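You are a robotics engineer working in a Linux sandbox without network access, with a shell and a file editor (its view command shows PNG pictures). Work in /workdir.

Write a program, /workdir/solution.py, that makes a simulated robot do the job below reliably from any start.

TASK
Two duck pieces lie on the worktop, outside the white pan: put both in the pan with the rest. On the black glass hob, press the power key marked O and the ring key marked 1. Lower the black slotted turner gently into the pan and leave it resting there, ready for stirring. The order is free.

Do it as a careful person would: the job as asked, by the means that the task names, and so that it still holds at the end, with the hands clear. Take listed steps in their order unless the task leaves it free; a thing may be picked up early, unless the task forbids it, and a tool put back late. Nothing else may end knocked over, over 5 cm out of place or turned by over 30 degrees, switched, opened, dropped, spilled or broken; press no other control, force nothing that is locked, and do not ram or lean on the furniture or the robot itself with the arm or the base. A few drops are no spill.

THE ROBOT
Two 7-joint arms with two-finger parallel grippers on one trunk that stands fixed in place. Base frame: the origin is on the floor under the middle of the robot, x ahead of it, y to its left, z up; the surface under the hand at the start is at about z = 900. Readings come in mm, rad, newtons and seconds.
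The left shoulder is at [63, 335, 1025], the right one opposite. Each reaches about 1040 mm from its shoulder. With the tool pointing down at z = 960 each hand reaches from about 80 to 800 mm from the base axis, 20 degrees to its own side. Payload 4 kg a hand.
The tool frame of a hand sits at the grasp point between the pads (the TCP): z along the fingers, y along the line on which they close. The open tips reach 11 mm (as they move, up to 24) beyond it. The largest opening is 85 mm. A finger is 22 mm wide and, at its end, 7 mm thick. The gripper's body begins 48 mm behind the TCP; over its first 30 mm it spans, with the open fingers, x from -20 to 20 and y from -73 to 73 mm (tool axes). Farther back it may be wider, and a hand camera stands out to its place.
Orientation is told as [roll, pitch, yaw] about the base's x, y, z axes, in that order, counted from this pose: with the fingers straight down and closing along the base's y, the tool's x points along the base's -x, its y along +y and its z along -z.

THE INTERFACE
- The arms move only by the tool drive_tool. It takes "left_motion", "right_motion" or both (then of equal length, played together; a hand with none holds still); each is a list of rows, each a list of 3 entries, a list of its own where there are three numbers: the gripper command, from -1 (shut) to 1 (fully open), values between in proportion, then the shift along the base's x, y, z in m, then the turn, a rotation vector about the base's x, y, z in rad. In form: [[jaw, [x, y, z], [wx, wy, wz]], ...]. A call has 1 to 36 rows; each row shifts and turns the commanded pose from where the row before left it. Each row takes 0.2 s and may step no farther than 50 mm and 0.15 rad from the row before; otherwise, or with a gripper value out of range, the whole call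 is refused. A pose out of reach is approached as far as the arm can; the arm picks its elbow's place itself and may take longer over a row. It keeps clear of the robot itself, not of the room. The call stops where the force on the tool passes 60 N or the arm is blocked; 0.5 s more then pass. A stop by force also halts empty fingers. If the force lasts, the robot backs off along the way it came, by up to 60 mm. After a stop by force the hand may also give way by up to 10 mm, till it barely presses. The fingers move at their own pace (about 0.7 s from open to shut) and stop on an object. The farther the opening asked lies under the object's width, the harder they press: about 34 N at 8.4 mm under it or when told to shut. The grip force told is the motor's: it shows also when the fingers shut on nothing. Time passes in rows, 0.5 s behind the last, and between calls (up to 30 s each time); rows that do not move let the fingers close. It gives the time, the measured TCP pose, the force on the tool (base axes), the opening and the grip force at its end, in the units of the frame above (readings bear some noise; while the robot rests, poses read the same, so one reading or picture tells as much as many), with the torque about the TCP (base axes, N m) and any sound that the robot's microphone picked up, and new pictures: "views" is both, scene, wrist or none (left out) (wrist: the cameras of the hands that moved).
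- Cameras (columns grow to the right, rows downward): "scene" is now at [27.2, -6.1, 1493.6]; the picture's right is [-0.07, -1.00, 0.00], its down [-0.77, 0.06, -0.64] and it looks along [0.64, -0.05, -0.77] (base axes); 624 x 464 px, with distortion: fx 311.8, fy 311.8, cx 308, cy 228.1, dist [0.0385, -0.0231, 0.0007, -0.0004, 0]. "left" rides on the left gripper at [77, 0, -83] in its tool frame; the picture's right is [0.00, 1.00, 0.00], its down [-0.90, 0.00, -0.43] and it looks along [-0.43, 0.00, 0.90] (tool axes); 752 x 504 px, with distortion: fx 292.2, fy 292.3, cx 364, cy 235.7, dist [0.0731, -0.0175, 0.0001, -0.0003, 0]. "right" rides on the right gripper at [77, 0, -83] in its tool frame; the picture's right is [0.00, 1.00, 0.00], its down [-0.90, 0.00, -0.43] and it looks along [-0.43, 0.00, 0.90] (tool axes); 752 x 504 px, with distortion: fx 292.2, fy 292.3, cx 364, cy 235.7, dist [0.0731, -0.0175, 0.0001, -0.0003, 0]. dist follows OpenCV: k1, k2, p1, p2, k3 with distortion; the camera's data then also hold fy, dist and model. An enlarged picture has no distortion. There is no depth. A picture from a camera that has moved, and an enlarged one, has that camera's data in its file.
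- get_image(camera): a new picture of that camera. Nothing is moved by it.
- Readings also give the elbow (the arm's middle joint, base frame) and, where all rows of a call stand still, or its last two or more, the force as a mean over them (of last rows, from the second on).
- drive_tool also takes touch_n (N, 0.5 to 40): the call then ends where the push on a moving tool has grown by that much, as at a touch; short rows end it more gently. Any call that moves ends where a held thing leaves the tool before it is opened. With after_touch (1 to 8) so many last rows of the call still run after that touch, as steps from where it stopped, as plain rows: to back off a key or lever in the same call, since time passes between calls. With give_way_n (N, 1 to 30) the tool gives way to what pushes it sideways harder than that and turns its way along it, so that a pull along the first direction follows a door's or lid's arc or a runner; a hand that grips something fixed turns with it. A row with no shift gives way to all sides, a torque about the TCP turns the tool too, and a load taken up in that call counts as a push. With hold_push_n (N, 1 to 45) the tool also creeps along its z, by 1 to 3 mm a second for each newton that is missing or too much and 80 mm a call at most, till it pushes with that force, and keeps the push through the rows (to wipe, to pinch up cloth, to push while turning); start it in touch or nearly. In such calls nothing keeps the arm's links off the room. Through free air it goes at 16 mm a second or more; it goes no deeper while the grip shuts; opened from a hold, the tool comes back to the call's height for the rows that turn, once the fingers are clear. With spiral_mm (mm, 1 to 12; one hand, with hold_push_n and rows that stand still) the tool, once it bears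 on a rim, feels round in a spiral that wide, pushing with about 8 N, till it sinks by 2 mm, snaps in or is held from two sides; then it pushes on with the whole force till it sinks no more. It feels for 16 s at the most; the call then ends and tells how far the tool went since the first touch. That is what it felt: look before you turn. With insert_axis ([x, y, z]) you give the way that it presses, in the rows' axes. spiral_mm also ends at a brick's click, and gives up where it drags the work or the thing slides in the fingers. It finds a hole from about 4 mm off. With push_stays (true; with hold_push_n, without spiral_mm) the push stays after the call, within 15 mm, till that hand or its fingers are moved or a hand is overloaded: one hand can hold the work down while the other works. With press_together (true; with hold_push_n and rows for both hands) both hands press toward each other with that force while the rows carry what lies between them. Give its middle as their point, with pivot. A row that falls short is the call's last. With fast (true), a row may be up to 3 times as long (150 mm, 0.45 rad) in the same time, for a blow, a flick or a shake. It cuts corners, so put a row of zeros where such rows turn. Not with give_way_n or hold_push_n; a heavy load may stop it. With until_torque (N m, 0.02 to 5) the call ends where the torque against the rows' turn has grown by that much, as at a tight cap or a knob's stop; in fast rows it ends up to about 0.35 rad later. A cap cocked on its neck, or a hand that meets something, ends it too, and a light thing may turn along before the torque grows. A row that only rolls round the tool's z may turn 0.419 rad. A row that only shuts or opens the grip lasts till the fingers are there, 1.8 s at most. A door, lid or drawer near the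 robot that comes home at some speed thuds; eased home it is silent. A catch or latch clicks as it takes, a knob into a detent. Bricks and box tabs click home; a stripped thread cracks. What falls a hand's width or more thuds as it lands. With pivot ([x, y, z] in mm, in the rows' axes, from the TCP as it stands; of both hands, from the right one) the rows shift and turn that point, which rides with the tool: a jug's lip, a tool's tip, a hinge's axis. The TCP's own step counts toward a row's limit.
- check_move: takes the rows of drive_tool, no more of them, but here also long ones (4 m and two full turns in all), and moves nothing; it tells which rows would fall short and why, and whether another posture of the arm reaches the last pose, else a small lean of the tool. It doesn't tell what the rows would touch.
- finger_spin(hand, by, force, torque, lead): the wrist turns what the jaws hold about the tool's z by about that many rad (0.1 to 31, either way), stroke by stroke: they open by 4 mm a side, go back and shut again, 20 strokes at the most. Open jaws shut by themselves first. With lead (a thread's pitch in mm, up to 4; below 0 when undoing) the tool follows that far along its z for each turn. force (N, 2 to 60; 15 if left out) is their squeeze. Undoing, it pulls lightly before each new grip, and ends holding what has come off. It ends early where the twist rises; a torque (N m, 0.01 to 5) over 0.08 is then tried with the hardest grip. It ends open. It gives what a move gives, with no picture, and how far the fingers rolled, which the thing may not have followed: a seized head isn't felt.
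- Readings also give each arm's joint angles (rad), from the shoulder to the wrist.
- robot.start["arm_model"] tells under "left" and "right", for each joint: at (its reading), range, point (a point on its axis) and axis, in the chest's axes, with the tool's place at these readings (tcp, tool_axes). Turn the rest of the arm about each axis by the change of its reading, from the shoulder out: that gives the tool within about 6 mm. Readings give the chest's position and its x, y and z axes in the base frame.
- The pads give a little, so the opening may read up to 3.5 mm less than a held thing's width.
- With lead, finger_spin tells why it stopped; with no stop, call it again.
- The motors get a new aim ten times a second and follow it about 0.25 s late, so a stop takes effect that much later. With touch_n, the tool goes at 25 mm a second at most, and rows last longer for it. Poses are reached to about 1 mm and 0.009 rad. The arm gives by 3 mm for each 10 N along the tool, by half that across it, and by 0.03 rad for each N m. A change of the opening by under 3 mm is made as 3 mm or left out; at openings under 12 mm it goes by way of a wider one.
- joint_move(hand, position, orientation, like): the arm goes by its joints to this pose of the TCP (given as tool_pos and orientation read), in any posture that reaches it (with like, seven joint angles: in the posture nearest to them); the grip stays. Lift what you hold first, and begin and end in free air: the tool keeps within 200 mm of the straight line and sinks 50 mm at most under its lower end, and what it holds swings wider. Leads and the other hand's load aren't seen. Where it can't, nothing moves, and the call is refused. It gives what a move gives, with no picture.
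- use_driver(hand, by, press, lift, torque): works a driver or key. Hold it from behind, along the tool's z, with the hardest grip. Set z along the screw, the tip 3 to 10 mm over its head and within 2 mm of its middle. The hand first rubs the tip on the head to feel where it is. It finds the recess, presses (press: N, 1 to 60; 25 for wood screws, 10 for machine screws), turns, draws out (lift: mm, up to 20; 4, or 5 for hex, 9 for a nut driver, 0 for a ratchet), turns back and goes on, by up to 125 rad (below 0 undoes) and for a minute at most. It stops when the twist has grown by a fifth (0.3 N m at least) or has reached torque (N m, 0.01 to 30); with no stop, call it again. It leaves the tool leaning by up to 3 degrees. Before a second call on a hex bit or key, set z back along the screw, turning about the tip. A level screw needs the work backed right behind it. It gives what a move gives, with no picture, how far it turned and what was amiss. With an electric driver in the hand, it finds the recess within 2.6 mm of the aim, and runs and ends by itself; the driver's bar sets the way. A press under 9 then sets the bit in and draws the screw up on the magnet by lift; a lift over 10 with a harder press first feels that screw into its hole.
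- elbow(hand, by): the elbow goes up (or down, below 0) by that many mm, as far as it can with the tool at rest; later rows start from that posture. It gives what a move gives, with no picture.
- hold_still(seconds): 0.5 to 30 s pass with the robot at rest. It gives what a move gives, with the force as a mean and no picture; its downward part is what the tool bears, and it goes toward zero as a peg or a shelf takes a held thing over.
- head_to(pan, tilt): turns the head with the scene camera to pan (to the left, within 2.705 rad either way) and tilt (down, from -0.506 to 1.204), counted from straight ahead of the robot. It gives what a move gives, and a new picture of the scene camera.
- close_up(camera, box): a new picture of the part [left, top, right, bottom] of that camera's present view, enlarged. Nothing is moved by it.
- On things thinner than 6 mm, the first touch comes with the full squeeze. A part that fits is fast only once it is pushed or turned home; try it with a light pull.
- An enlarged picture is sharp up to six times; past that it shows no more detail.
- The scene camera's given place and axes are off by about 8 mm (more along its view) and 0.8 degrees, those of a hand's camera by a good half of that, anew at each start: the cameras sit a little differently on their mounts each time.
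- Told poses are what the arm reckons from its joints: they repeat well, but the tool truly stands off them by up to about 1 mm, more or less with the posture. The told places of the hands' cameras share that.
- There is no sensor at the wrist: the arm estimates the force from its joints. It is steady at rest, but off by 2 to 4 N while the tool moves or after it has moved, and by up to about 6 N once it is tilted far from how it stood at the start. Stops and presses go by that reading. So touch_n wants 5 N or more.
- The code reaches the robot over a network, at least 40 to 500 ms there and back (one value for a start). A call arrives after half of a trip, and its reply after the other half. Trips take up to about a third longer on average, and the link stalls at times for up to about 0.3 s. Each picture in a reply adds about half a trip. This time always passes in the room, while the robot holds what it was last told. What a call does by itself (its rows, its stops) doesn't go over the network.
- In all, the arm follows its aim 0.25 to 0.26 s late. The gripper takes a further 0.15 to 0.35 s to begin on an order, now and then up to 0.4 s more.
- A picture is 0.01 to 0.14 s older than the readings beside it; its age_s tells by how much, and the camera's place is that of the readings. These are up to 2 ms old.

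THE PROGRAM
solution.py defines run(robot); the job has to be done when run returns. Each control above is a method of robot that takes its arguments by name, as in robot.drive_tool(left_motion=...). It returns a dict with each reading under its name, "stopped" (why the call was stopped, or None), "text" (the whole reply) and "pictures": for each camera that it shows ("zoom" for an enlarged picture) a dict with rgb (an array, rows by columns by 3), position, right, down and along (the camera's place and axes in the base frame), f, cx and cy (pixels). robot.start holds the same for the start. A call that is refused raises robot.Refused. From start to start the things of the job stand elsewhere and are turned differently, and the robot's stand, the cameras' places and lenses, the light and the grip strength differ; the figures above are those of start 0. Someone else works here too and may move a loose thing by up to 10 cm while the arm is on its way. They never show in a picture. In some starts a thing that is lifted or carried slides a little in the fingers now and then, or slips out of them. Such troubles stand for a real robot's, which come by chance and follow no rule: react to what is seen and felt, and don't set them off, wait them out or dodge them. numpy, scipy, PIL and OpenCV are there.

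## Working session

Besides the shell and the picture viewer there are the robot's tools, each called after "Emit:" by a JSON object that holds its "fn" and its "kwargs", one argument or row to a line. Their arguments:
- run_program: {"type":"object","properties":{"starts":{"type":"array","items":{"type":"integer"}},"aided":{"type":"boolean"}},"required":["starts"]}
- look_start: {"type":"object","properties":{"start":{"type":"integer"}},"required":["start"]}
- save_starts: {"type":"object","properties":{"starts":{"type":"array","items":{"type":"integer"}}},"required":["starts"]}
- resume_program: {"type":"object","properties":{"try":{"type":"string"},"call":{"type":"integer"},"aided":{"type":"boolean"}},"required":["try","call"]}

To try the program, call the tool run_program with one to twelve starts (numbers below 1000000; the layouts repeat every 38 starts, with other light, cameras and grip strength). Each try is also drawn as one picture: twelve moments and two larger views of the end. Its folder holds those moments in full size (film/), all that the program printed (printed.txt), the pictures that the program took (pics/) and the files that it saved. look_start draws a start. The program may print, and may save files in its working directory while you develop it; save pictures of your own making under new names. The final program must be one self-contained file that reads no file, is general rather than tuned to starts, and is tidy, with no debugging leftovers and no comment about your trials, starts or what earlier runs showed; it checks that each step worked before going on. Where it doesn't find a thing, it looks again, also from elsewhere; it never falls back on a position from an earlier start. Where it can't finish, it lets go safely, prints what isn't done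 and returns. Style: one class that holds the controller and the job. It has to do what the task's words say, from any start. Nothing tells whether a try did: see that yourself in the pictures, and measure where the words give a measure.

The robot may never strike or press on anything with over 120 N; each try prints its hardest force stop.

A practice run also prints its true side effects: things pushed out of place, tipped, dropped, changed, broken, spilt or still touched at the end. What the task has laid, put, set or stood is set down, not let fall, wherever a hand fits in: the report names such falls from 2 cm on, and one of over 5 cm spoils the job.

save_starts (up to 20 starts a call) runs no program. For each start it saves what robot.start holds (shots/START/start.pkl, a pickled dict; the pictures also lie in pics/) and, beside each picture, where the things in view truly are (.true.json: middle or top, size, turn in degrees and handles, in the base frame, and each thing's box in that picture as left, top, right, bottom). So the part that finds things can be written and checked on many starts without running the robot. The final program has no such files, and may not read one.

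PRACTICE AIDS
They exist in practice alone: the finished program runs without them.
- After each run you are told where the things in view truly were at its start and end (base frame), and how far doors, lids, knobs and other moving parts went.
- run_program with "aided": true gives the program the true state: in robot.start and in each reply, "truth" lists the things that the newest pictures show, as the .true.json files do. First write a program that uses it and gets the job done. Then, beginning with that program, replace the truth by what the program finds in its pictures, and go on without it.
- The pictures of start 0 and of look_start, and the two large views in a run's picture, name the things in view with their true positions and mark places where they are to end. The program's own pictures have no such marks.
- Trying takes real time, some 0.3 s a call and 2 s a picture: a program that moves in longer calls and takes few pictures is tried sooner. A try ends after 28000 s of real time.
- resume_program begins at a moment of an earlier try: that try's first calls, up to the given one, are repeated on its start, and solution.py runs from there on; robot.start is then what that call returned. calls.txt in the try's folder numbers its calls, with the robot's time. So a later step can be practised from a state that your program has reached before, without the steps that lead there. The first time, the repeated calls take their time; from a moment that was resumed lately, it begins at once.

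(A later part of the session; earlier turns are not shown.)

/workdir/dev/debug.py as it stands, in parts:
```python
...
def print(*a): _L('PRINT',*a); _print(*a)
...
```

```bash
cd /workdir && ls runs | tail -20 && head -c 1500 runs/036_start90/trials.txt; echo; cat dev/exp.py
```

```text
029_start90
030_start90
031_start90
032_start81
033_start81
034_start81
035_start105
035_start68
035_start77
035_start78
035_start81
035_start86
035_start90
035_start92
036_start68
036_start77
036_start78
036_start86
036_start90
036_start92
0 0 2.6 98 0 ok | [(924, np.float64(30.5), 30.9, 0.0), (924, np.float64(29.1), 29.6, 1.4), (924, np.float64(28.4), 29.2, 2.6)] | [(1010, np.float64(28.4), 29.2, 2.2), (1001, np.float64(28.4), 29.2, 2.2), (1002, np.float64(28.4), 29.2, 2.2), (964, np.float64(28.4), 29.2, 2.4), (961, np.float64(28.4), 29.2, 1.9), (926, np.float64(28.4), 29.2, 1.9), (926, 43.2, 43.3, 0.1)] [332.0, -250.0, 912.0]
1 1 4.2 97 0 ok | [(924, np.float64(28.2), 29.2, 2.6), (924, np.float64(27.5), 29.2, 3.9), (924, np.float64(26.8), 28.8, 4.2)] | [(1011, np.float64(26.8), 28.8, 5.1), (1001, np.float64(26.8), 28.8, 5.3), (964, np.float64(26.8), 28.8, 5.3), (961, np.float64(26.8), 28.8, 4.7), (926, np.float64(26.8), 28.8, 4.9), (926, 42.8, 43.7, 0.2)] [329.0, -251.0, 912.0]
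2 2 8.6 106 0 ok | [(924, np.float64(27.3), 28.8, 5.5), (924, np.float64(26.6), 28.8, 6.6), (924, np.float64(25.9), 28.3, 8.6)] | [(1010, np.float64(25.9), 28.3, 8.1), (1002, np.float64(25.9), 28.3, 8.7), (964, np.float64(25.9), 28.3, 8.2), (961, np.float64(25.9), 28.3, 8.7), (927, np.float64(25.9), 28.3, 8.3), (927, 42.3, 42.8, 0.0)] [329.0, -252.0, 912.0]
3 0 2.5 92 0 ok | [(924, np.float64(31.2), 31.5, 0.0), (924, np.float64(29.8), 30.0, 1.1), (924, np.float64(29.1), 30.0, 2.5)] | [(1010, np.float64(29.1), 30.0, 1.9), (1001, np.float64(29.1), 30.0, 2.3), (965, np.float64(29.1), 30.0, 2.1), (961, np.float64(29.1), 30.0, 2.4), (926, np.float64(29.1), 30.0, 1.6), (926, 44.0, 43.7, 0.0)] [331.0, -249.0, 912.0]
4 1 4.0 73 0 ok | [(924, n


def run(robot):
    import time
    global LIGHT_GRIP, FIRM_GRIP
    t0=time.time()
    c=Cook(robot); out=open('trials.txt','w')
    T=[t for t in robot.start['truth'] if t['name']=='duck piece' and t['size']==[31,39,25]]
    c.main,c.helper='right','left'; h='right'
    c.park('left'); c.park('right'); c.note(robot.head_to(pan=0.,tilt=.85)); c.picture('scene')
    def wedge():
        T=[t for t in c.readings['truth'] if t['name']=='duck piece' and t['size']==[31,39,25]]
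        return T[0] if T else None
    c.pan=np.array([t for t in c.readings['truth'] if 'casserole' in t['name']][0]['centre']); c.pan[2]=PAN_RIM
    other=[np.array(t['centre']) for t in c.readings['truth'] if t['name']=='duck piece' and t['size']==[36,30,29]][0]
    home=max([np.array([330.,y,913]) for y in (-350,-250,-150)],key=lambda p:min(np.linalg.norm(p-other),200)-abs(p[1]+250)*.01)
    c.panel=(np.array([c.pan[0]-261,c.pan[1]-12,906]),0.)
    rng=np.random.default_rng(int(abs(other[0]*7+other[1])))
    trace=[]
    drive=c.drive
    def logged(hand,rows,**k):
        try: return drive(hand,rows,**k)
        finally: trace.append((round(c.pose(hand)[0][2]),round(c.opening[hand],1),c.readings[hand+'_grip_width'],c.readings[hand+'_gripper_force']))
    c.drive=logged
    def close(hand,widths):
        c.set_opening(hand,widths[1]-4)
        for _ in range(30):
            o,f=c.opening[hand],c.readings[hand+'_gripper_force']
            if LIGHT_GRIP<=f<=FIRM_GRIP or o<=widths[0]: break
            goal=o+(0.7 if f>FIRM_GRIP else -0.7 if f>0.7 else -1.4)
            c.set_opening(hand,max(o,goal)+JAW_STEP,goal)
        state['w']=wedge(); state['g']=c.readings[hand+'_gripper_force']; state['pose']=c.pose(hand); state['n']=len(trace)
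    c.close_lightly=close
    pos=np.array(wedge()['centre'])
    for k in range(24):
        if time.time()-t0>1500: break
        LIGHT_GRIP,FIRM_GRIP=[(2.2,4.2),(4,6),(7,10)][k%3]
        state={}; trace.clear(); res='ok'; c.failed_grips=[]
        try:
            c.opening[h]=FULL_OPENING
            w=c.pick_duck(h,pos,25,HOVER+20)
            if w is None: res='unseen'
            else:
                hd=c.bearing(h,home)
                c.move(h,np.r_[home[:2]+(60,0),1000],c.attitude(hd,45*DEG))
                c.move(h,np.r_[home[:2]+(110,0),965],c.attitude(hd,20*DEG),step=25)
                c.move(h,np.r_[home[:2],960],c.attitude(hd+rng.uniform(-1,1)))
                c.lower(h,925.5,near_enough=8); c.release(h,14)
        except Trouble as t:
            res='TROUBLE '+str(t)[:20].replace(' ','_')
            if c.taken_at[h]:
                try: c.lower(h,925.5)
                except Trouble: pass
            c.release(h,18)
        for _ in range(2):
            try: c.rise(h,HOVER); break
            except Trouble: pass
        c.picture(h); t=wedge()
        if t is None: c.park(h); c.picture('scene'); t=wedge()
        if state and state['w']:
            print(k,k%3,state['g'],int((c.angles(state['pose'][1],0)[0]/DEG-state['w']['yaw'])%180),state['w']['tilt'],res,'|',trace[max(state['n']-3,0):state['n']],'|',trace[state['n']:-1],t and t['centre'],file=out,flush=True)
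        else: print(k,'none',res,file=out,flush=True)
        if t is None or t['centre'][2]<900: break
        pos=np.array(t['centre'])
```

```bash
cd /workdir && cp dev/main.py dev/main_v7.py && cp dev/main.py solution.py && sed -n 1,330p dev/main.py
```

```text
"""Put two duck pieces in the pan, rest the turner in it and switch on ring 1 of the hob.

Lengths are in mm, angles in rad, places in the robot's base frame. A pose is a pair of a place
and a rotation matrix. The head camera finds things; a hand camera finds them again from close by
just before the hand acts.
"""
from itertools import product

import cv2
import numpy as np
from scipy import ndimage
from scipy.spatial import Delaunay
from scipy.spatial.transform import Rotation

DEG = np.pi / 180
UP = np.array([0.0, 0.0, 1.0])

# The robot.
SIDE = {"left": 1, "right": -1}
FULL_OPENING = 85.0
JAW_STEP = 3.1                          # the least change of the opening that the gripper makes
LIGHT_GRIP = 4.0                        # N
FIRM_GRIP = 11.0                        # N; more would squeeze a tapering piece of meat out
WRIST_TO_TCP = 310.0
WRIST_RANGE = (275.0, 714.0)            # usable distances from the shoulder to the wrist
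TIP_REACH = 23.5                        # of the nearly shut fingertips beyond the TCP
CAMERA_AHEAD = np.diag([1.0, -1.0, -1.0])   # fingers down, hand camera on the side of +x

EASY_POSTURE = [0.0, 0.4, 0.6, 1.1, -0.2, 1.7, 0.6]       # joint angles far from every limit
HEAD_VIEWS = ((0.0, 0.85), (0.3, 0.75), (-0.3, 0.95))     # pan, tilt
AHEAD = np.array([620.0, 0.0, 913.0])   # the middle of what the arms reach on the worktop

# Heights in the kitchen.
WORKTOP = 900.0
GLASS = WORKTOP + 5
PAN_FLOOR = GLASS + 5
PAN_RIM = GLASS + 58
BOWL_RIM = WORKTOP + 100
HOVER = WORKTOP + 140                   # a TCP this high carries things over both rims
CLOSE_LOOKS = ((25, HOVER + 20), (-15, HOVER - 25), (0, HOVER + 110))   # TCP short of a piece, and its height

# Shapes of the things.
PAN_RADIUS = 151.0
PAN_OVER_HANDLES = 188.0
PAN_CELLS = np.moveaxis(np.mgrid[-160:161, -160:161], 0, -1)    # a grid round the pan's middle
BOWL_RADIUS = 105.0
DUCK_HEIGHT = 27.0
DUCK_MARGIN = 30.0                      # the fingers come down this much wider than the piece
KEY_RADIUS = 9.3
KEYS = {"O": 130.0, "-": 85.0, "+": 45.0, "1": -20.0, "2": -75.0, "3": -130.0}   # along the row
KEY_TILT = 30 * DEG                     # leaning back this much, the hand passes under no handle
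DIGIT_BESIDE_KEY = -21.0
TURNER_ALONG = np.array([-168, -150, -100, -70, -45, -10, 25, 45, 56, 75, 100, 130, 160])
TURNER_HALF_WIDTH = np.array([6, 10, 10.5, 9.5, 8, 6.5, 7, 11, 14.5, 19, 23, 28, 29])
TURNER_UNDERSIDE = np.array([2, 0, 2, 5, 9, 12, 7, 3, 1, 0, 7, 17, 27])
TURNER_ON_RIM = np.array([-98.0, 0.0, 2.0])     # the point of the handle that is laid on the rim
TURNER_OPENING = 48.0
GRIP_SLACK = (-38.0, 15.0)              # uneven, since a view that cuts off the blade reads short
BLADE_FIRST = 4 * DEG                   # held this much steeper than it will lie, the blade lands first


class Trouble(Exception):
    """A step didn't go as planned; the job looks again and retries."""


class Cook:
    """The controller and the job."""

    def __init__(self, robot):
        self.robot = robot
        self.readings = dict(robot.start)
        self.opening = dict.fromkeys(SIDE, FULL_OPENING)
        self.taken_at = dict.fromkeys(SIDE)     # while a hand holds something: the pose where it took it
        chest = np.array(robot.start["chest position"])
        self.shoulder = {hand: chest + robot.start["arm_model"][hand]["point"][1] for hand in SIDE}
        self.white = {name: self.white_of(shot) for name, shot in robot.start["pictures"].items()}
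        self.whole = {}                 # each camera's latest whole picture
        self.main = self.helper = None  # the hand on the side of the pan, and the other one
        self.pan = self.bowl = self.panel = None
        self.failed_grips = []          # the lines along which the present duck piece didn't hold
        self.meat = self.loose = None   # maps over PAN_CELLS: the meat, and nearness to grains and oil

    # ------------------------------------------------------------------ geometry

    @staticmethod
    def unit(heading):
        return np.array([np.cos(heading), np.sin(heading), 0.0])

    @staticmethod
    def wrap(angle, near=0.0):
        return near + (angle - near + np.pi) % (2 * np.pi) - np.pi

    @staticmethod
    def attitude(heading, tilt=0.0, roll=0.0):
        """Fingers down, tipped by tilt toward heading; the hand camera is on that side."""
        return Rotation.from_euler("ZXY", [heading, roll, -tilt]).as_matrix() @ CAMERA_AHEAD

    @staticmethod
    def frame(place, heading, pitch=0.0):
        """A thing's own frame: x toward heading, dipping by pitch."""
        return place, Rotation.from_euler("ZY", [heading, pitch]).as_matrix()

    @staticmethod
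    def relative(pose, frame):
        return frame[1].T @ (pose[0] - frame[0]), frame[1].T @ pose[1]

    @staticmethod
    def absolute(pose, frame):
        return frame[0] + frame[1] @ pose[0], frame[1] @ pose[1]

    def angles(self, rotation, near):
        heading, roll, pitch = Rotation.from_matrix(rotation @ CAMERA_AHEAD).as_euler("ZXY")
        return np.array([self.wrap(heading, near), -pitch, roll])

    def bearing(self, hand, place):
        x, y = place[:2] - self.shoulder[hand][:2]
        return np.arctan2(y, x)

    def reaches(self, hand, place, rotation):
        """Whether the elbow and the wrist joints have room to spare in this pose."""
        wrist = place - WRIST_TO_TCP * rotation[:, 2]
        distance = np.linalg.norm(wrist - self.shoulder[hand])
        bearing = self.bearing(hand, wrist)
        twist = self.angles(rotation, bearing)[0] - bearing
        return WRIST_RANGE[0] < distance < WRIST_RANGE[1] and abs(twist) < 140 * DEG and wrist[0] > 170

    def within_reach(self, hand, place, least_tilt=0):
        """The most upright pose at a place, or as near to it as the hand gets."""
        heading = self.bearing(hand, place)
        for short, tilt in product(range(0, 400, 20), range(least_tilt, 46, 5)):
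            pose = place - short * self.unit(heading), self.attitude(heading, tilt * DEG)
            if self.reaches(hand, *pose):
                return pose
        return place, self.attitude(heading)

    def gap(self, points):
        """How far points stay from the keys, from the pan and the mixing bowl, and from under their rims."""
        shapes = [(self.pan, PAN_OVER_HANDLES, PAN_RIM), (self.bowl, BOWL_RADIUS, BOWL_RIM)]
        shapes += [(self.on_panel(key), 2 * KEY_RADIUS, GLASS + 20) for key in KEYS.values()]
        gap = np.inf
        for centre, radius, top in shapes:
            if centre is not None:
                beside = np.linalg.norm(points[:, :2] - centre[:2], axis=1) - radius
                gap = min(gap, np.maximum(beside, points[:, 2] - top).min())
        return gap

    def clearance(self, place, rotation, opening):
        """The gap that the gripper and its camera leave."""
        half = opening / 2
        sections = [(11, half + 7, 20), (13, half + 16, -10), (14, half + 32, -28),
                    (16, half / 2 + 50, -52), (18, half / 4 + 63, -73), (37, 37, -110)]
        hull = [(a * x, b * y, z) for x, y, z in sections for a in (-1, 0, 1) for b in (-1, 1)]
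        hull += list(product((55, 100), (-22, 22), (-62,)))
        return self.gap(place + np.array(hull) @ rotation.T)

    # ------------------------------------------------------------------ motion

    def pose(self, hand):
        turn = Rotation.from_euler("xyz", self.readings[hand + "_orientation"]).as_matrix()
        return np.array(self.readings[hand + "_tool_pos"]), turn @ np.diag([-1.0, 1.0, -1.0])

    def note(self, reply):
        self.readings.update(reply)
        return reply

    def row(self, hand, shift=(0, 0, 0), turn=(0, 0, 0)):
        jaw = 2 * self.opening[hand] / FULL_OPENING - 1
        return [float(jaw), [float(v) / 1000 for v in shift], [float(v) for v in turn]]

    def drive(self, hand, rows, **options):
        """Play the rows and tell why they were stopped, if they were."""
        try:
            stopped = self.note(self.robot.drive_tool(**{hand + "_motion": rows}, **options))["stopped"]
        except self.robot.Refused as refusal:
            raise Trouble(f"a move was refused ({refusal})") from refusal
        empty = self.readings[hand + "_grip_width"] < 4 or self.readings[hand + "_gripper_force"] < 1
        if self.taken_at[hand] and (empty or "left the" in (stopped or "")):
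            self.taken_at[hand] = None
            raise Trouble("it slipped out of the fingers")
        return stopped

    def move(self, hand, place, rotation=None, step=40.0):
        """Go straight to a pose, easing in and out, the wrist turning the way that it has room."""
        for _ in range(3):
            here, now = self.pose(hand)
            rotation = now if rotation is None else rotation
            joints = self.readings[hand + "_joint angles"]
            first = self.angles(now, -SIDE[hand] * (joints[0] - joints[2] + joints[6]))
            last = self.angles(rotation, self.bearing(hand, place - WRIST_TO_TCP * rotation[:, 2]))
            length = max(np.linalg.norm(place - here) / step, np.linalg.norm(last - first) / 0.125)
            count = int(np.ceil(length)) + 2
            pace = np.minimum(np.minimum(np.arange(1, count + 1), np.arange(count, 0, -1)), 2)
            shares = np.r_[0, np.cumsum(pace)] / pace.sum()
            turns = [self.attitude(*(first + share * (last - first))) for share in shares]
            rows = [self.row(hand, (place - here) * (shares[i + 1] - shares[i]),
                             Rotation.from_matrix(turns[i + 1] @ turns[i].T).as_rotvec())
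                    for i in range(count)]
            stopped = self.drive(hand, rows[:36])
            here, now = self.pose(hand)
            if np.linalg.norm(place - here) < 4 and Rotation.from_matrix(rotation @ now.T).magnitude() < 0.04:
                return
            if stopped and "force" in stopped:
                break
        raise Trouble(f"the {hand} hand didn't get where it should ({stopped})")

    def rise(self, hand, height):
        place = self.pose(hand)[0]
        if place[2] < height - 5:
            self.move(hand, np.r_[place[:2], height], step=25)

    def lower(self, hand, height, near_enough=-np.inf):
        """Sink slowly to a height or to a touch, and tell whether it touched.

        The force is only an estimate, so a touch counts when it is felt twice at the same height,
        or once if it is near enough to the goal.
        """
        felt_at = np.inf
        for _ in range(8):
            drop = self.pose(hand)[0][2] - height
            count = int(np.ceil(drop / 1.6))
            if count < 1:
                break
            touched = self.drive(hand, [self.row(hand, -UP * drop / count)] * min(count, 36), touch_n=5.5)
            reached = self.pose(hand)[0][2]
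            if touched and (felt_at - reached < 2 or reached - height < near_enough):
                return True
            if touched:
                felt_at = reached
            elif count <= 36:
                break
        return False

    def reach_down(self, hand, place, rotation):
        """Bring the open fingers down round a thing on the worktop."""
        self.move(hand, place + 35 * UP, rotation, step=18)
        if self.lower(hand, place[2] + 1) and self.pose(hand)[0][2] > place[2] + 7:
            raise Trouble("a finger met something on the way down")
        self.lower(hand, place[2])

    def set_opening(self, hand, *openings):
        rows = []
        for opening in openings:
            self.opening[hand] = opening
            rows.append(self.row(hand))
        self.drive(hand, rows)

    def close_lightly(self, hand, widths):
        """Shut the fingers till they just press, easing off if they overdo it; small changes go by a wider opening."""
        self.set_opening(hand, widths[1])
        for _ in range(30):
            opening, force = self.opening[hand], self.readings[hand + "_gripper_force"]
            if LIGHT_GRIP <= force <= FIRM_GRIP or opening <= widths[0]:
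                break
            goal = opening + (JAW_STEP / 3 if force > FIRM_GRIP else -JAW_STEP / 2)
            self.set_opening(hand, min(max(opening, goal) + JAW_STEP, FULL_OPENING), goal)

    def confirm_grasp(self, hand, widths):
        width = self.readings[hand + "_grip_width"]
        if not widths[0] < width < widths[1] or self.readings[hand + "_gripper_force"] < LIGHT_GRIP:
            raise Trouble(f"the fingers shut at {width:.0f} mm")
        self.taken_at[hand] = self.pose(hand)
        return width

    def release(self, hand, margin):
        self.taken_at[hand] = None
        self.set_opening(hand, min(self.readings[hand + "_grip_width"] + margin, FULL_OPENING))

    def park(self, hand):
        """Take the open hand up and to its own side, out of the head camera's view, in an easy posture."""
        place = np.array([450.0, SIDE[hand] * 560.0, 1160.0])
        here = self.pose(hand)[0]
        if np.linalg.norm(place - here) < 20:
            return
        self.rise(hand, HOVER)
        self.opening[hand] = FULL_OPENING
        if here[2] < 1125:
            self.move(hand, *self.within_reach(hand, np.array([480.0, 0.7 * here[1] + 0.3 * place[1], 1130.0])))
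        try:
            self.note(self.robot.joint_move(hand=hand, position=place.tolist(), orientation=[0, 0, np.pi],
                                            like=EASY_POSTURE))
        except self.robot.Refused:
            self.move(hand, place, self.attitude(0.0))

    def set_down(self, hand, place, rotation):
        """Carry what the hand holds to a pose on the worktop, and let go there."""
        self.rise(hand, HOVER)
        self.move(hand, np.r_[place[:2], HOVER], rotation, step=25)
        self.move(hand, place + 25 * UP, step=15)
        self.lower(hand, place[2] - 1)
        self.release(hand, 20)

    def let_go_safely(self):
        """Put back what a hand still holds, free the fingers and withdraw both hands."""
        for hand in SIDE:
            try:
                if self.taken_at[hand]:
                    self.set_down(hand, *self.taken_at[hand])
            except Trouble as trouble:
                print("While putting back:", trouble)
            try:
                if self.taken_at[hand]:
                    self.lower(hand, WORKTOP + TIP_REACH)
                if self.readings[hand + "_gripper_force"] > 1:
                    self.release(hand, 18)
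                self.park(hand)
            except Trouble as trouble:
                print("While withdrawing:", trouble)

    # ------------------------------------------------------------------ pictures

    @staticmethod
    def white_of(shot):
        """A camera's colour cast, from the bright worktop that fills much of its picture."""
        pixels = shot["rgb"].reshape(-1, 3).astype(np.float32)
        pixels = pixels[pixels.max(axis=1) < 252]
        level = pixels.min(axis=1)
        colour = np.median(pixels[level >= np.percentile(level, 65)], axis=0)
        return colour / colour.mean()

    @staticmethod
    def project(shot, points):
        rays = points - shot["position"]
        depth = np.maximum(rays @ shot["along"], 1.0)
        x, y = rays @ shot["right"] / depth, rays @ shot["down"] / depth
        k1, k2 = shot.get("dist", (0, 0))[:2]
        square = np.minimum(x * x + y * y, 3.0)
        gain = shot["f"] * (1 + k1 * square + k2 * square ** 2)
        return gain * x + shot["cx"], gain * y + shot["cy"]

    def picture(self, camera, around=None, half=None):
```

```bash
cd /workdir && cat > dev/t37.py <<'E'
import glob,collections
S=collections.defaultdict(lambda:[0,0])
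for f in sorted(glob.glob('runs/036_start*/trials.txt')):
    print(f)
    n=0
    for l in open(f):
        a=l.split('|')[0].split()
        n+=1
        if a[1]=='none': print('  ',l.strip()); continue
        w=int(a[1]); S[w][1]+=1
        if a[5]!='ok':
            S[w][0]+=1
            print('  ',l.replace('np.float64','').strip()[:420])
    print('  n',n)
print(dict(S))
E
python3 dev/t37.py
```

```text
runs/036_start68/trials.txt
   0 0 2.5 108 0 TROUBLE it_slipped_out_of_th | [(925, (30.4), 30.4, 0.1), (925, (29.0), 30.1, 1.2), (924, (28.3), 29.5, 2.5)] | [(1010, (28.3), 28.8, 0.1), (1010, 46.8, 46.8, 0.1)] [375.0, -296.0, 914.0]
   1 1 5.5 3 92 TROUBLE the_right_hand_didn' | [(924, (22.7), 23.6, 1.1), (925, (22.0), 24.8, 0.0), (926, (20.6), 22.0, 5.5)] | [(1009, (20.6), 21.2, 3.3), (1001, (20.6), 21.2, 3.8), (1002, (20.6), 21.2, 3.4), (1002, (20.6), 21.2, 3.9), (996, (20.6), 21.2, 3.5), (994, (20.6), 21.2, 4.0), (990, (20.6), 21.2, 3.9), (987, (20.6), 21.2, 3.2), (983, (20.6), 21.2, 3.7), (979, (20.6), 21.2, 3.1), (974, (20.6), 21.2, 3.9), (974
   3 0 2.8 122 100 TROUBLE the_right_hand_didn' | [(924, (21.9), 22.3, 0.2), (925, (20.5), 21.2, 1.6), (924, (19.8), 20.9, 2.8)] | [(1010, (19.8), 20.9, 2.8), (1002, (19.8), 20.9, 2.9), (1004, (19.8), 20.9, 3.0), (1005, (19.8), 20.9, 3.0), (1005, (19.8), 20.9, 3.2), (1002, (19.8), 20.9, 3.1), (999, (19.8), 20.9, 2.9), (996, (19.8), 20.9, 3.1), (993, (19.8), 20.9, 3.3), (989, (19.8), 20.9, 2.7), (986, (19.8), 20.9, 2.9),
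   5 2 8.6 127 151 TROUBLE the_right_hand_didn' | [(924, (29.9), 31.7, 5.9), (924, (29.2), 31.7, 5.7), (924, (28.5), 31.1, 8.6)] | [(1010, (28.5), 31.1, 8.8), (1002, (28.5), 31.1, 8.7), (1004, (28.5), 31.1, 8.0), (1005, (28.5), 31.1, 8.3), (1004, (28.5), 31.1, 8.5), (1001, (28.5), 31.1, 7.9), (998, (28.5), 31.1, 8.2), (994, (28.5), 31.1, 8.7), (992, (28.5), 31.1, 8.5), (988, (28.5), 31.1, 8.6), (985, (28.5), 31.1, 8.4),
   9 0 2.6 124 151 TROUBLE the_right_hand_didn' | [(924, (33.2), 33.1, 0.0), (924, (31.8), 32.4, 0.3), (924, (30.4), 31.7, 2.6)] | [(1010, (30.4), 31.7, 3.0), (1001, (30.4), 31.7, 3.3), (1004, (30.4), 31.7, 2.4), (1005, (30.4), 31.7, 2.8), (1003, (30.4), 31.7, 2.7), (1000, (30.4), 31.7, 2.9), (997, (30.4), 31.7, 2.9), (994, (30.4), 31.7, 3.0), (991, (30.4), 31.7, 3.0), (988, (30.4), 31.7, 3.5), (984, (30.4), 31.7, 3.4),
   10 1 5.3 132 151 TROUBLE the_right_hand_didn' | [(924, (31.2), 32.4, 2.9), (924, (30.5), 32.0, 3.9), (924, (29.8), 32.0, 5.3)] | [(1011, (29.8), 32.0, 7.4), (1000, (29.8), 32.0, 7.3), (1002, (29.8), 32.0, 7.2), (1002, (29.8), 32.0, 7.0), (1000, (29.8), 32.0, 7.4), (996, (29.8), 32.0, 7.1), (993, (29.8), 32.0, 7.0), (990, (29.8), 32.0, 7.4), (986, (29.8), 32.0, 7.6), (983, (29.8), 32.0, 7.8), (979, (29.8), 32.0, 7.6),
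   11 2 7.9 124 151 TROUBLE it_is_creeping_out_o | [(925, (33.3), 33.1, 0.0), (925, (31.9), 32.4, 0.1), (925, (30.5), 31.7, 7.9)] | [(1010, (30.5), 31.7, 3.5), (952, (30.5), 31.7, 3.1), (925, (30.5), 32.0, 3.6), (924, 50.0, 50.4, 0.1)] [437.0, -367.0, 904.0]
   12 0 2.4 125 151 TROUBLE the_right_hand_didn' | [(924, (33.6), 33.1, 0.1), (924, (32.2), 32.8, 0.6), (924, (30.8), 32.0, 2.4)] | [(1011, (30.8), 32.0, 3.0), (1000, (30.8), 31.7, 1.8), (1003, (30.8), 31.7, 1.8), (1005, (30.8), 31.7, 1.8), (1004, (30.8), 31.7, 1.3), (1000, (30.8), 31.7, 1.3), (997, (30.8), 31.7, 1.0), (994, (30.8), 31.7, 1.3), (991, (30.8), 31.7, 1.6), (987, (30.8), 31.7, 1.7), (984, (30.8), 31.7, 1.7)
   13 1 5.3 126 151 TROUBLE the_right_hand_didn' | [(924, (31.6), 32.4, 1.2), (924, (30.9), 32.4, 2.7), (924, (30.2), 32.0, 5.3)] | [(1010, (30.2), 32.0, 5.3), (1001, (30.2), 32.0, 6.0), (1002, (30.2), 32.0, 5.5), (1003, (30.2), 31.7, 5.9), (1000, (30.2), 31.7, 6.1), (997, (30.2), 31.7, 5.6), (994, (30.2), 31.7, 5.8), (990, (30.2), 31.7, 5.7), (987, (30.2), 31.7, 5.1), (982, (30.2), 31.7, 5.2), (978, (30.2), 31.7, 5.9),
   15 0 3.9 128 151 TROUBLE the_right_hand_didn' | [(925, (31.1), 30.8, 20.8), (925, (31.8), 32.8, 0.7), (925, (30.4), 32.4, 3.9)] | [(1010, (30.4), 32.4, 3.4), (1002, (30.4), 32.4, 3.8), (1004, (30.4), 32.4, 3.7), (1004, (30.4), 32.4, 3.7), (1004, (30.4), 32.4, 3.8), (1002, (30.4), 32.4, 3.6), (999, (30.4), 32.4, 3.5), (995, (30.4), 32.4, 4.1), (992, (30.4), 32.4, 3.6), (989, (30.4), 32.4, 3.6), (985, (30.4), 32.4, 3.0
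   17 2 8.0 127 151 TROUBLE the_right_hand_didn' | [(924, (30.8), 32.0, 2.9), (924, (30.1), 34.7, 0.0), (924, (28.7), 31.1, 8.0)] | [(1011, (28.7), 31.1, 7.7), (1001, (28.7), 31.1, 7.8), (1003, (28.7), 31.1, 7.9), (1005, (28.7), 31.1, 7.9), (1004, (28.7), 31.1, 7.9), (1000, (28.7), 31.1, 7.7), (997, (28.7), 31.1, 7.3), (994, (28.7), 31.1, 7.5), (991, (28.7), 31.1, 7.5), (988, (28.7), 31.1, 7.7), (984, (28.7), 31.1, 7.0)
   18 0 3.5 120 151 TROUBLE the_right_hand_didn' | [(925, (30.5), 32.0, 1.4), (925, (29.8), 31.7, 5.6), (925, (30.5), 32.0, 3.5)] | [(1010, (30.5), 32.0, 3.8), (1001, (30.5), 31.7, 2.5), (1002, (30.5), 31.7, 1.8), (1003, (30.5), 31.7, 1.9), (1000, (30.5), 31.7, 2.5), (996, (30.5), 31.7, 2.5), (994, (30.5), 31.7, 2.4), (990, (30.5), 31.1, 2.1), (987, (30.5), 31.1, 2.0), (984, (30.5), 31.1, 2.3), (980, (30.5), 31.1, 1.7),
   20 2 7.5 127 151 TROUBLE the_right_hand_didn' | [(924, (30.4), 31.7, 4.4), (924, (29.7), 31.7, 6.1), (924, (29.0), 31.7, 7.5)] | [(1010, (29.0), 31.7, 7.9), (1002, (29.0), 31.7, 7.5), (1004, (29.0), 31.7, 7.3), (1005, (29.0), 31.7, 8.0), (1005, (29.0), 31.7, 7.5), (1002, (29.0), 31.7, 8.0), (998, (29.0), 31.7, 7.3), (995, (29.0), 31.7, 7.3), (992, (29.0), 31.7, 7.8), (989, (29.0), 31.7, 7.8), (986, (29.0), 31.7, 7.5)
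   21 0 2.2 125 151 TROUBLE the_right_hand_didn' | [(924, (33.9), 34.4, 0.0), (924, (32.5), 32.4, 0.3), (924, (31.1), 34.7, 2.2)] | [(1010, (31.1), 32.0, 2.0), (1000, (31.1), 32.0, 2.0), (1003, (31.1), 32.0, 2.0), (1004, (31.1), 32.0, 1.6), (1003, (31.1), 32.0, 1.9), (1000, (31.1), 32.0, 2.3), (997, (31.1), 32.0, 2.0), (994, (31.1), 32.0, 2.0), (991, (31.1), 32.0, 1.5), (987, (31.1), 32.0, 2.4), (984, (31.1), 32.0, 2.0)
  n 24
runs/036_start77/trials.txt
   0 0 2.3 142 0 TROUBLE the_right_hand_didn' | [(924, (32.3), 31.9, 0.0), (924, (30.9), 31.7, 2.1), (924, (30.2), 31.2, 2.3)] | [(1010, (30.2), 31.2, 2.5), (1000, (30.2), 31.2, 1.7), (1002, (30.2), 31.2, 2.4), (1002, (30.2), 31.2, 2.5), (1000, (30.2), 31.2, 2.4), (996, (30.2), 31.2, 2.0), (992, (30.2), 31.2, 2.3), (989, (30.2), 31.2, 2.6), (984, (30.2), 31.2, 2.7), (979, (30.2), 31.2, 2.3), (975, (30.2), 31.2, 1.9), (9
   4 1 5.8 74 151 TROUBLE it_slipped_out_of_th | [(926, (56.2), 55.9, 0.0), (925, (56.2), 55.9, 0.1), (925, (31.2), 33.6, 5.8)] | [(960, (31.2), 31.2, 0.0), (960, 49.2, 49.2, 0.0)] [324.0, -250.0, 904.0]
  n 24
runs/036_start78/trials.txt
   0 0 3.0 141 0 TROUBLE the_right_hand_didn' | [(924, (29.1), 30.8, 4.9), (924, (29.8), 30.8, 1.7), (924, (29.1), 30.8, 3.0)] | [(1011, (29.1), 30.8, 3.2), (1001, (29.1), 30.8, 3.5), (1002, (29.1), 30.8, 3.7), (1003, (29.1), 30.8, 2.9), (1000, (29.1), 30.8, 3.0), (996, (29.1), 30.8, 3.3), (994, (29.1), 30.8, 3.3), (990, (29.1), 30.8, 3.2), (988, (29.1), 30.8, 3.1), (984, (29.1), 30.8, 3.7), (981, (29.1), 30.8, 3.4), (9
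   1 1 4.8 3 91 TROUBLE the_right_hand_didn' | [(925, (22.1), 22.8, 2.0), (925, (21.4), 23.1, 2.7), (925, (20.7), 22.8, 4.8)] | [(1010, (20.7), 22.8, 4.5), (1001, (20.7), 22.8, 4.1), (1004, (20.7), 22.8, 4.2), (1004, (20.7), 22.8, 4.0), (1003, (20.7), 22.8, 4.3), (1000, (20.7), 22.8, 3.9), (997, (20.7), 22.8, 4.5), (994, (20.7), 22.8, 4.1), (990, (20.7), 22.8, 4.3), (987, (20.7), 22.8, 4.0), (984, (20.7), 22.8, 3.9), (9
   2 2 7.6 154 91 TROUBLE it_slipped_out_of_th | [(924, (23.1), 23.1, 1.0), (925, (22.4), 22.8, 1.0), (925, (21.7), 22.4, 7.6)] | [(960, (21.7), 21.7, 0.1), (960, 39.7, 39.5, 0.1)] [411.0, -420.0, 914.0]
   4 1 4.9 155 91 TROUBLE the_right_hand_didn' | [(925, (22.1), 22.8, 1.4), (925, (21.4), 22.8, 0.7), (925, (20.0), 22.4, 4.9)] | [(1010, (20.0), 22.4, 4.9), (1001, (20.0), 22.4, 4.1), (1004, (20.0), 22.4, 4.6), (1005, (20.0), 22.4, 3.9), (1005, (20.0), 22.4, 4.7), (1001, (20.0), 22.4, 4.0), (999, (20.0), 22.4, 4.5), (996, (20.0), 22.4, 4.3), (992, (20.0), 22.4, 3.8), (989, (20.0), 22.4, 4.4), (986, (20.0), 22.4, 4.3), 
   5 2 8.1 2 92 TROUBLE the_right_hand_didn' | [(925, (20.2), 22.8, 5.3), (925, (19.5), 22.8, 6.0), (925, (18.8), 22.4, 8.1)] | [(1011, (18.8), 22.4, 7.3), (1000, (18.8), 22.4, 6.5), (1001, (18.8), 22.4, 7.2), (1002, (18.8), 22.4, 7.1), (999, (18.8), 22.4, 6.9), (996, (18.8), 22.4, 7.1), (993, (18.8), 22.4, 7.1), (990, (18.8), 22.4, 7.7), (987, (18.8), 22.4, 6.9), (982, (18.8), 22.4, 7.5), (977, (18.8), 22.4, 7.0), (977
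   6 0 4.2 122 151 TROUBLE the_right_hand_didn' | [(924, (34.0), 33.9, 0.0), (924, (32.6), 33.2, 0.1), (924, (31.2), 32.9, 4.2)] | [(1011, (31.2), 32.9, 3.8), (1002, (31.2), 32.9, 3.5), (1002, (31.2), 32.9, 4.0), (1003, (31.2), 32.9, 3.8), (1000, (31.2), 32.9, 3.4), (996, (31.2), 32.9, 4.3), (993, (31.2), 32.9, 3.1), (990, (31.2), 32.9, 3.2), (987, (31.2), 32.9, 3.7), (983, (31.2), 32.9, 3.6), (979, (31.2), 32.9, 3.2), 
   7 1 4.7 126 101 TROUBLE the_right_hand_didn' | [(925, (18.8), 20.3, 7.6), (925, (19.5), 20.6, 2.3), (924, (18.8), 20.6, 4.7)] | [(1010, (18.8), 20.6, 4.5), (1001, (18.8), 20.3, 5.0), (1003, (18.8), 20.3, 5.3), (1004, (18.8), 20.3, 4.4), (1003, (18.8), 20.3, 4.0), (1000, (18.8), 20.3, 4.6), (997, (18.8), 20.3, 5.1), (993, (18.8), 20.3, 4.4), (990, (18.8), 20.3, 5.2), (987, (18.8), 20.3, 4.5), (984, (18.8), 20.3, 4.8),
   8 2 7.0 123 151 TROUBLE it_slipped_out_of_th | [(924, (34.9), 35.3, 0.0), (924, (33.5), 33.9, 0.1), (924, (32.1), 32.9, 7.0)] | [(969, (32.1), 33.6, 0.5), (968, 51.6, 52.1, 0.1)] [339.0, -396.0, 904.0]
   13 1 4.3 122 151 TROUBLE the_right_hand_didn' | [(924, (32.7), 33.6, 0.5), (924, (31.3), 33.2, 2.3), (924, (30.6), 32.9, 4.3)] | [(1010, (30.6), 32.9, 4.9), (1002, (30.6), 32.9, 4.6), (1003, (30.6), 32.9, 4.3), (1005, (30.6), 32.9, 4.1), (1005, (30.6), 32.9, 4.3), (1002, (30.6), 32.9, 4.3), (999, (30.6), 32.9, 4.5), (996, (30.6), 32.9, 4.5), (992, (30.6), 32.9, 4.7), (988, (30.6), 32.9, 4.7), (985, (30.6), 32.9, 4.6)
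   14 2 9.0 50 0 TROUBLE the_right_hand_didn' | [(924, (29.5), 32.5, 5.4), (924, (28.8), 32.5, 6.9), (924, (28.1), 32.5, 9.0)] | [(1010, (28.1), 32.5, 8.6), (1002, (28.1), 32.5, 7.8), (1004, (28.1), 32.5, 7.8), (1004, (28.1), 32.5, 8.1), (1001, (28.1), 32.5, 7.5), (998, (28.1), 32.5, 8.0), (994, (28.1), 32.5, 8.0), (992, (28.1), 32.5, 7.6), (988, (28.1), 32.5, 8.4), (985, (28.1), 32.5, 7.8), (980, (28.1), 32.5, 8.2), (9
   17 2 7.5 12 91 TROUBLE the_right_hand_didn' | [(924, (19.8), 22.8, 4.8), (924, (19.1), 22.4, 6.0), (924, (18.4), 22.4, 7.5)] | [(1010, (18.4), 22.4, 7.7), (1002, (18.4), 22.4, 8.3), (1003, (18.4), 22.4, 7.6), (1004, (18.4), 22.4, 7.3), (1003, (18.4), 22.4, 7.6), (1000, (18.4), 22.4, 7.8), (997, (18.4), 22.4, 7.4), (994, (18.4), 22.4, 7.4), (991, (18.4), 22.4, 7.2), (988, (18.4), 22.4, 7.8), (984, (18.4), 22.4, 7.5), 
   18 0 2.4 122 151 TROUBLE the_right_hand_didn' | [(924, (34.6), 34.3, 0.0), (924, (33.2), 33.6, 0.5), (924, (31.8), 33.2, 2.4)] | [(1010, (31.8), 33.2, 1.9), (1002, (31.8), 33.2, 1.7), (1003, (31.8), 33.2, 2.0), (1003, (31.8), 33.2, 2.3), (1000, (31.8), 33.2, 2.0), (997, (31.8), 33.2, 2.4), (994, (31.8), 33.2, 2.7), (990, (31.8), 33.2, 2.5), (987, (31.8), 33.2, 2.2), (984, (31.8), 33.2, 2.3), (980, (31.8), 33.2, 2.7),
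   19 1 5.1 2 91 TROUBLE the_right_hand_didn' | [(925, (22.5), 23.1, 0.4), (925, (21.1), 22.8, 2.3), (925, (20.4), 22.8, 5.1)] | [(1009, (20.4), 22.4, 4.7), (1002, (20.4), 22.4, 4.9), (1003, (20.4), 22.4, 5.6), (1003, (20.4), 22.4, 5.2), (1000, (20.4), 22.4, 5.0), (997, (20.4), 22.4, 4.9), (994, (20.4), 22.4, 5.3), (991, (20.4), 22.4, 4.9), (988, (20.4), 22.4, 5.0), (984, (20.4), 22.4, 4.7), (980, (20.4), 22.4, 4.9), (9
   20 2 7.2 63 0 TROUBLE the_right_hand_didn' | [(924, (29.1), 31.1, 3.6), (924, (28.4), 31.1, 4.4), (925, (27.7), 30.8, 7.2)] | [(1010, (27.7), 30.8, 6.7), (1001, (27.7), 30.8, 7.4), (1002, (27.7), 30.8, 7.1), (1003, (27.7), 30.8, 6.5), (1000, (27.7), 30.8, 7.0), (997, (27.7), 30.8, 7.0), (994, (27.7), 30.8, 7.4), (990, (27.7), 30.8, 6.9), (987, (27.7), 30.8, 6.8), (984, (27.7), 30.8, 6.5), (979, (27.7), 30.8, 6.2), (9
   21 0 2.2 126 151 TROUBLE the_right_hand_didn' | [(925, (33.4), 33.6, 0.9), (925, (32.7), 33.6, 1.5), (925, (32.0), 33.2, 2.2)] | [(1010, (32.0), 33.2, 2.0), (1001, (32.0), 33.2, 1.8), (1003, (32.0), 33.2, 2.4), (1004, (32.0), 33.2, 1.6), (1003, (32.0), 33.2, 2.8), (1001, (32.0), 33.2, 2.3), (997, (32.0), 33.2, 1.9), (994, (32.0), 33.2, 2.3), (991, (32.0), 33.2, 2.1), (988, (32.0), 33.2, 1.8), (984, (32.0), 33.2, 2.1)
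   22 1 5.2 118 151 TROUBLE the_right_hand_didn' | [(924, (31.1), 31.8, 2.6), (924, (30.4), 32.9, 2.9), (924, (29.7), 32.5, 5.2)] | [(1010, (29.7), 32.5, 5.2), (1001, (29.7), 32.5, 5.1), (1002, (29.7), 32.5, 4.7), (1003, (29.7), 32.5, 5.2), (1000, (29.7), 32.5, 5.2), (997, (29.7), 32.5, 5.4), (994, (29.7), 32.5, 5.3), (990, (29.7), 32.5, 5.1), (988, (29.7), 32.5, 4.8), (984, (29.7), 32.5, 4.9), (980, (29.7), 32.5, 5.1),
   23 2 7.5 110 0 TROUBLE the_right_hand_didn' | [(924, (27.0), 29.7, 3.5), (924, (26.3), 29.0, 6.9), (924, (25.6), 29.0, 7.5)] | [(1010, (25.6), 29.0, 7.5), (1001, (25.6), 29.0, 7.0), (1002, (25.6), 29.0, 7.4), (1003, (25.6), 29.0, 7.3), (1000, (25.6), 29.0, 7.9), (997, (25.6), 29.0, 7.7), (994, (25.6), 29.0, 7.4), (990, (25.6), 29.0, 7.3), (988, (25.6), 29.0, 7.3), (984, (25.6), 29.0, 7.4), (979, (25.6), 29.0, 7.5), (
  n 24
runs/036_start86/trials.txt
   1 1 5.6 69 0 TROUBLE it_is_creeping_out_o | [(924, (31.7), 31.9, 0.0), (924, (30.3), 31.1, 3.3), (924, (29.6), 31.1, 5.6)] | [(1011, (29.6), 31.1, 3.0), (953, (29.6), 31.1, 2.9), (925, (29.6), 31.1, 2.7), (925, 49.1, 49.6, 0.0)] [331.0, -252.0, 912.0]
   3 0 2.5 100 0 TROUBLE it_slipped_out_of_th | [(924, (30.8), 30.8, 0.1), (924, (29.4), 29.7, 0.0), (924, (28.0), 29.1, 2.5)] | [(1010, (28.0), 29.1, 2.7), (1000, (28.0), 29.1, 2.4), (965, (28.0), 29.1, 2.2), (960, (28.0), 29.1, 2.6), (925, (28.0), 29.1, 3.0), (925, 47.1, 46.8, 0.0)] [331.0, -250.0, 912.0]
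   9 0 3.0 106 0 TROUBLE it_slipped_out_of_th | [(925, (28.0), 28.8, 7.0), (925, (28.7), 29.1, 1.9), (925, (28.0), 29.1, 3.0)] | [(931, (28.0), 29.1, 2.9), (931, 47.1, 46.8, 0.1)] [326.0, -253.0, 912.0]
   14 2 7.4 78 0 TROUBLE it_slipped_out_of_th | [(924, (30.3), 30.8, 1.1), (924, (29.6), 30.5, 1.6), (924, (28.9), 29.7, 7.4)] | [(985, (28.9), 29.1, 0.1), (985, 47.1, 47.3, 0.2)] [328.0, -249.0, 912.0]
  n 24
runs/036_start90/trials.txt
  n 24
runs/036_start92/trials.txt
   0 0 3.0 114 0 TROUBLE the_right_hand_didn' | [(924, (28.9), 30.0, 0.9), (924, (28.2), 30.0, 5.1), (924, (28.9), 30.4, 3.0)] | [(1011, (28.9), 30.4, 2.9), (1000, (28.9), 30.4, 3.1), (1002, (28.9), 30.4, 3.2), (1002, (28.9), 30.4, 2.9), (991, (28.9), 30.4, 3.2), (987, (28.9), 30.4, 3.7), (983, (28.9), 30.4, 3.4), (978, (28.9), 30.4, 2.7), (978, 48.4, 48.0, 0.1)] [417.0, -292.0, 904.0]
   3 0 3.5 118 151 TROUBLE it_slipped_out_of_th | [(925, (31.2), 31.2, 19.7), (925, (31.9), 32.4, 1.9), (925, (31.2), 32.0, 3.5)] | [(977, (31.2), 35.2, 1.3), (977, 53.2, 53.6, 0.1)] [327.0, -244.0, 904.0]
   9 0 3.0 117 151 TROUBLE it_slipped_out_of_th | [(924, (32.1), 32.4, 1.5), (924, (31.4), 32.4, 2.1), (924, (30.7), 32.4, 3.0)] | [(1010, (30.7), 32.4, 3.4), (1004, (30.7), 31.6, 2.3), (1004, 49.6, 49.2, 0.1)] [418.0, -164.0, 914.0]
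   11 2 7.6 2 93 TROUBLE it_slipped_out_of_th | [(924, (23.2), 23.6, 0.0), (925, (21.8), 22.8, 2.1), (925, (21.1), 22.4, 7.6)] | [(1009, (21.1), 24.0, 1.6), (1009, 42.0, 41.6, 0.2)] [390.0, -250.0, 912.0]
   14 2 9.4 87 0 TROUBLE it_slipped_out_of_th | [(924, (31.0), 30.4, 0.1), (924, (29.6), 30.4, 1.0), (924, (28.9), 29.2, 9.4)] | [(964, (28.9), 33.6, 1.8), (964, 51.6, 52.0, 0.1)] [331.0, -254.0, 912.0]
   15 0 2.9 87 0 TROUBLE it_slipped_out_of_th | [(924, (31.7), 31.2, 0.0), (924, (30.3), 30.4, 0.4), (924, (28.9), 30.0, 2.9)] | [(1010, (28.9), 28.8, 0.0), (1010, 46.8, 46.8, 0.0)] [272.0, -245.0, 914.0]
   20 2 8.9 143 95 TROUBLE it_slipped_out_of_th | [(924, (22.0), 22.4, 0.0), (924, (20.6), 21.2, 1.3), (924, (19.9), 20.8, 8.9)] | [(1006, (19.9), 22.0, 0.2), (1006, 40.0, 40.0, 0.0)] [373.0, -207.0, 912.0]
  n 24
{0: [18, 48], 1: [11, 48], 2: [15, 48]}
```

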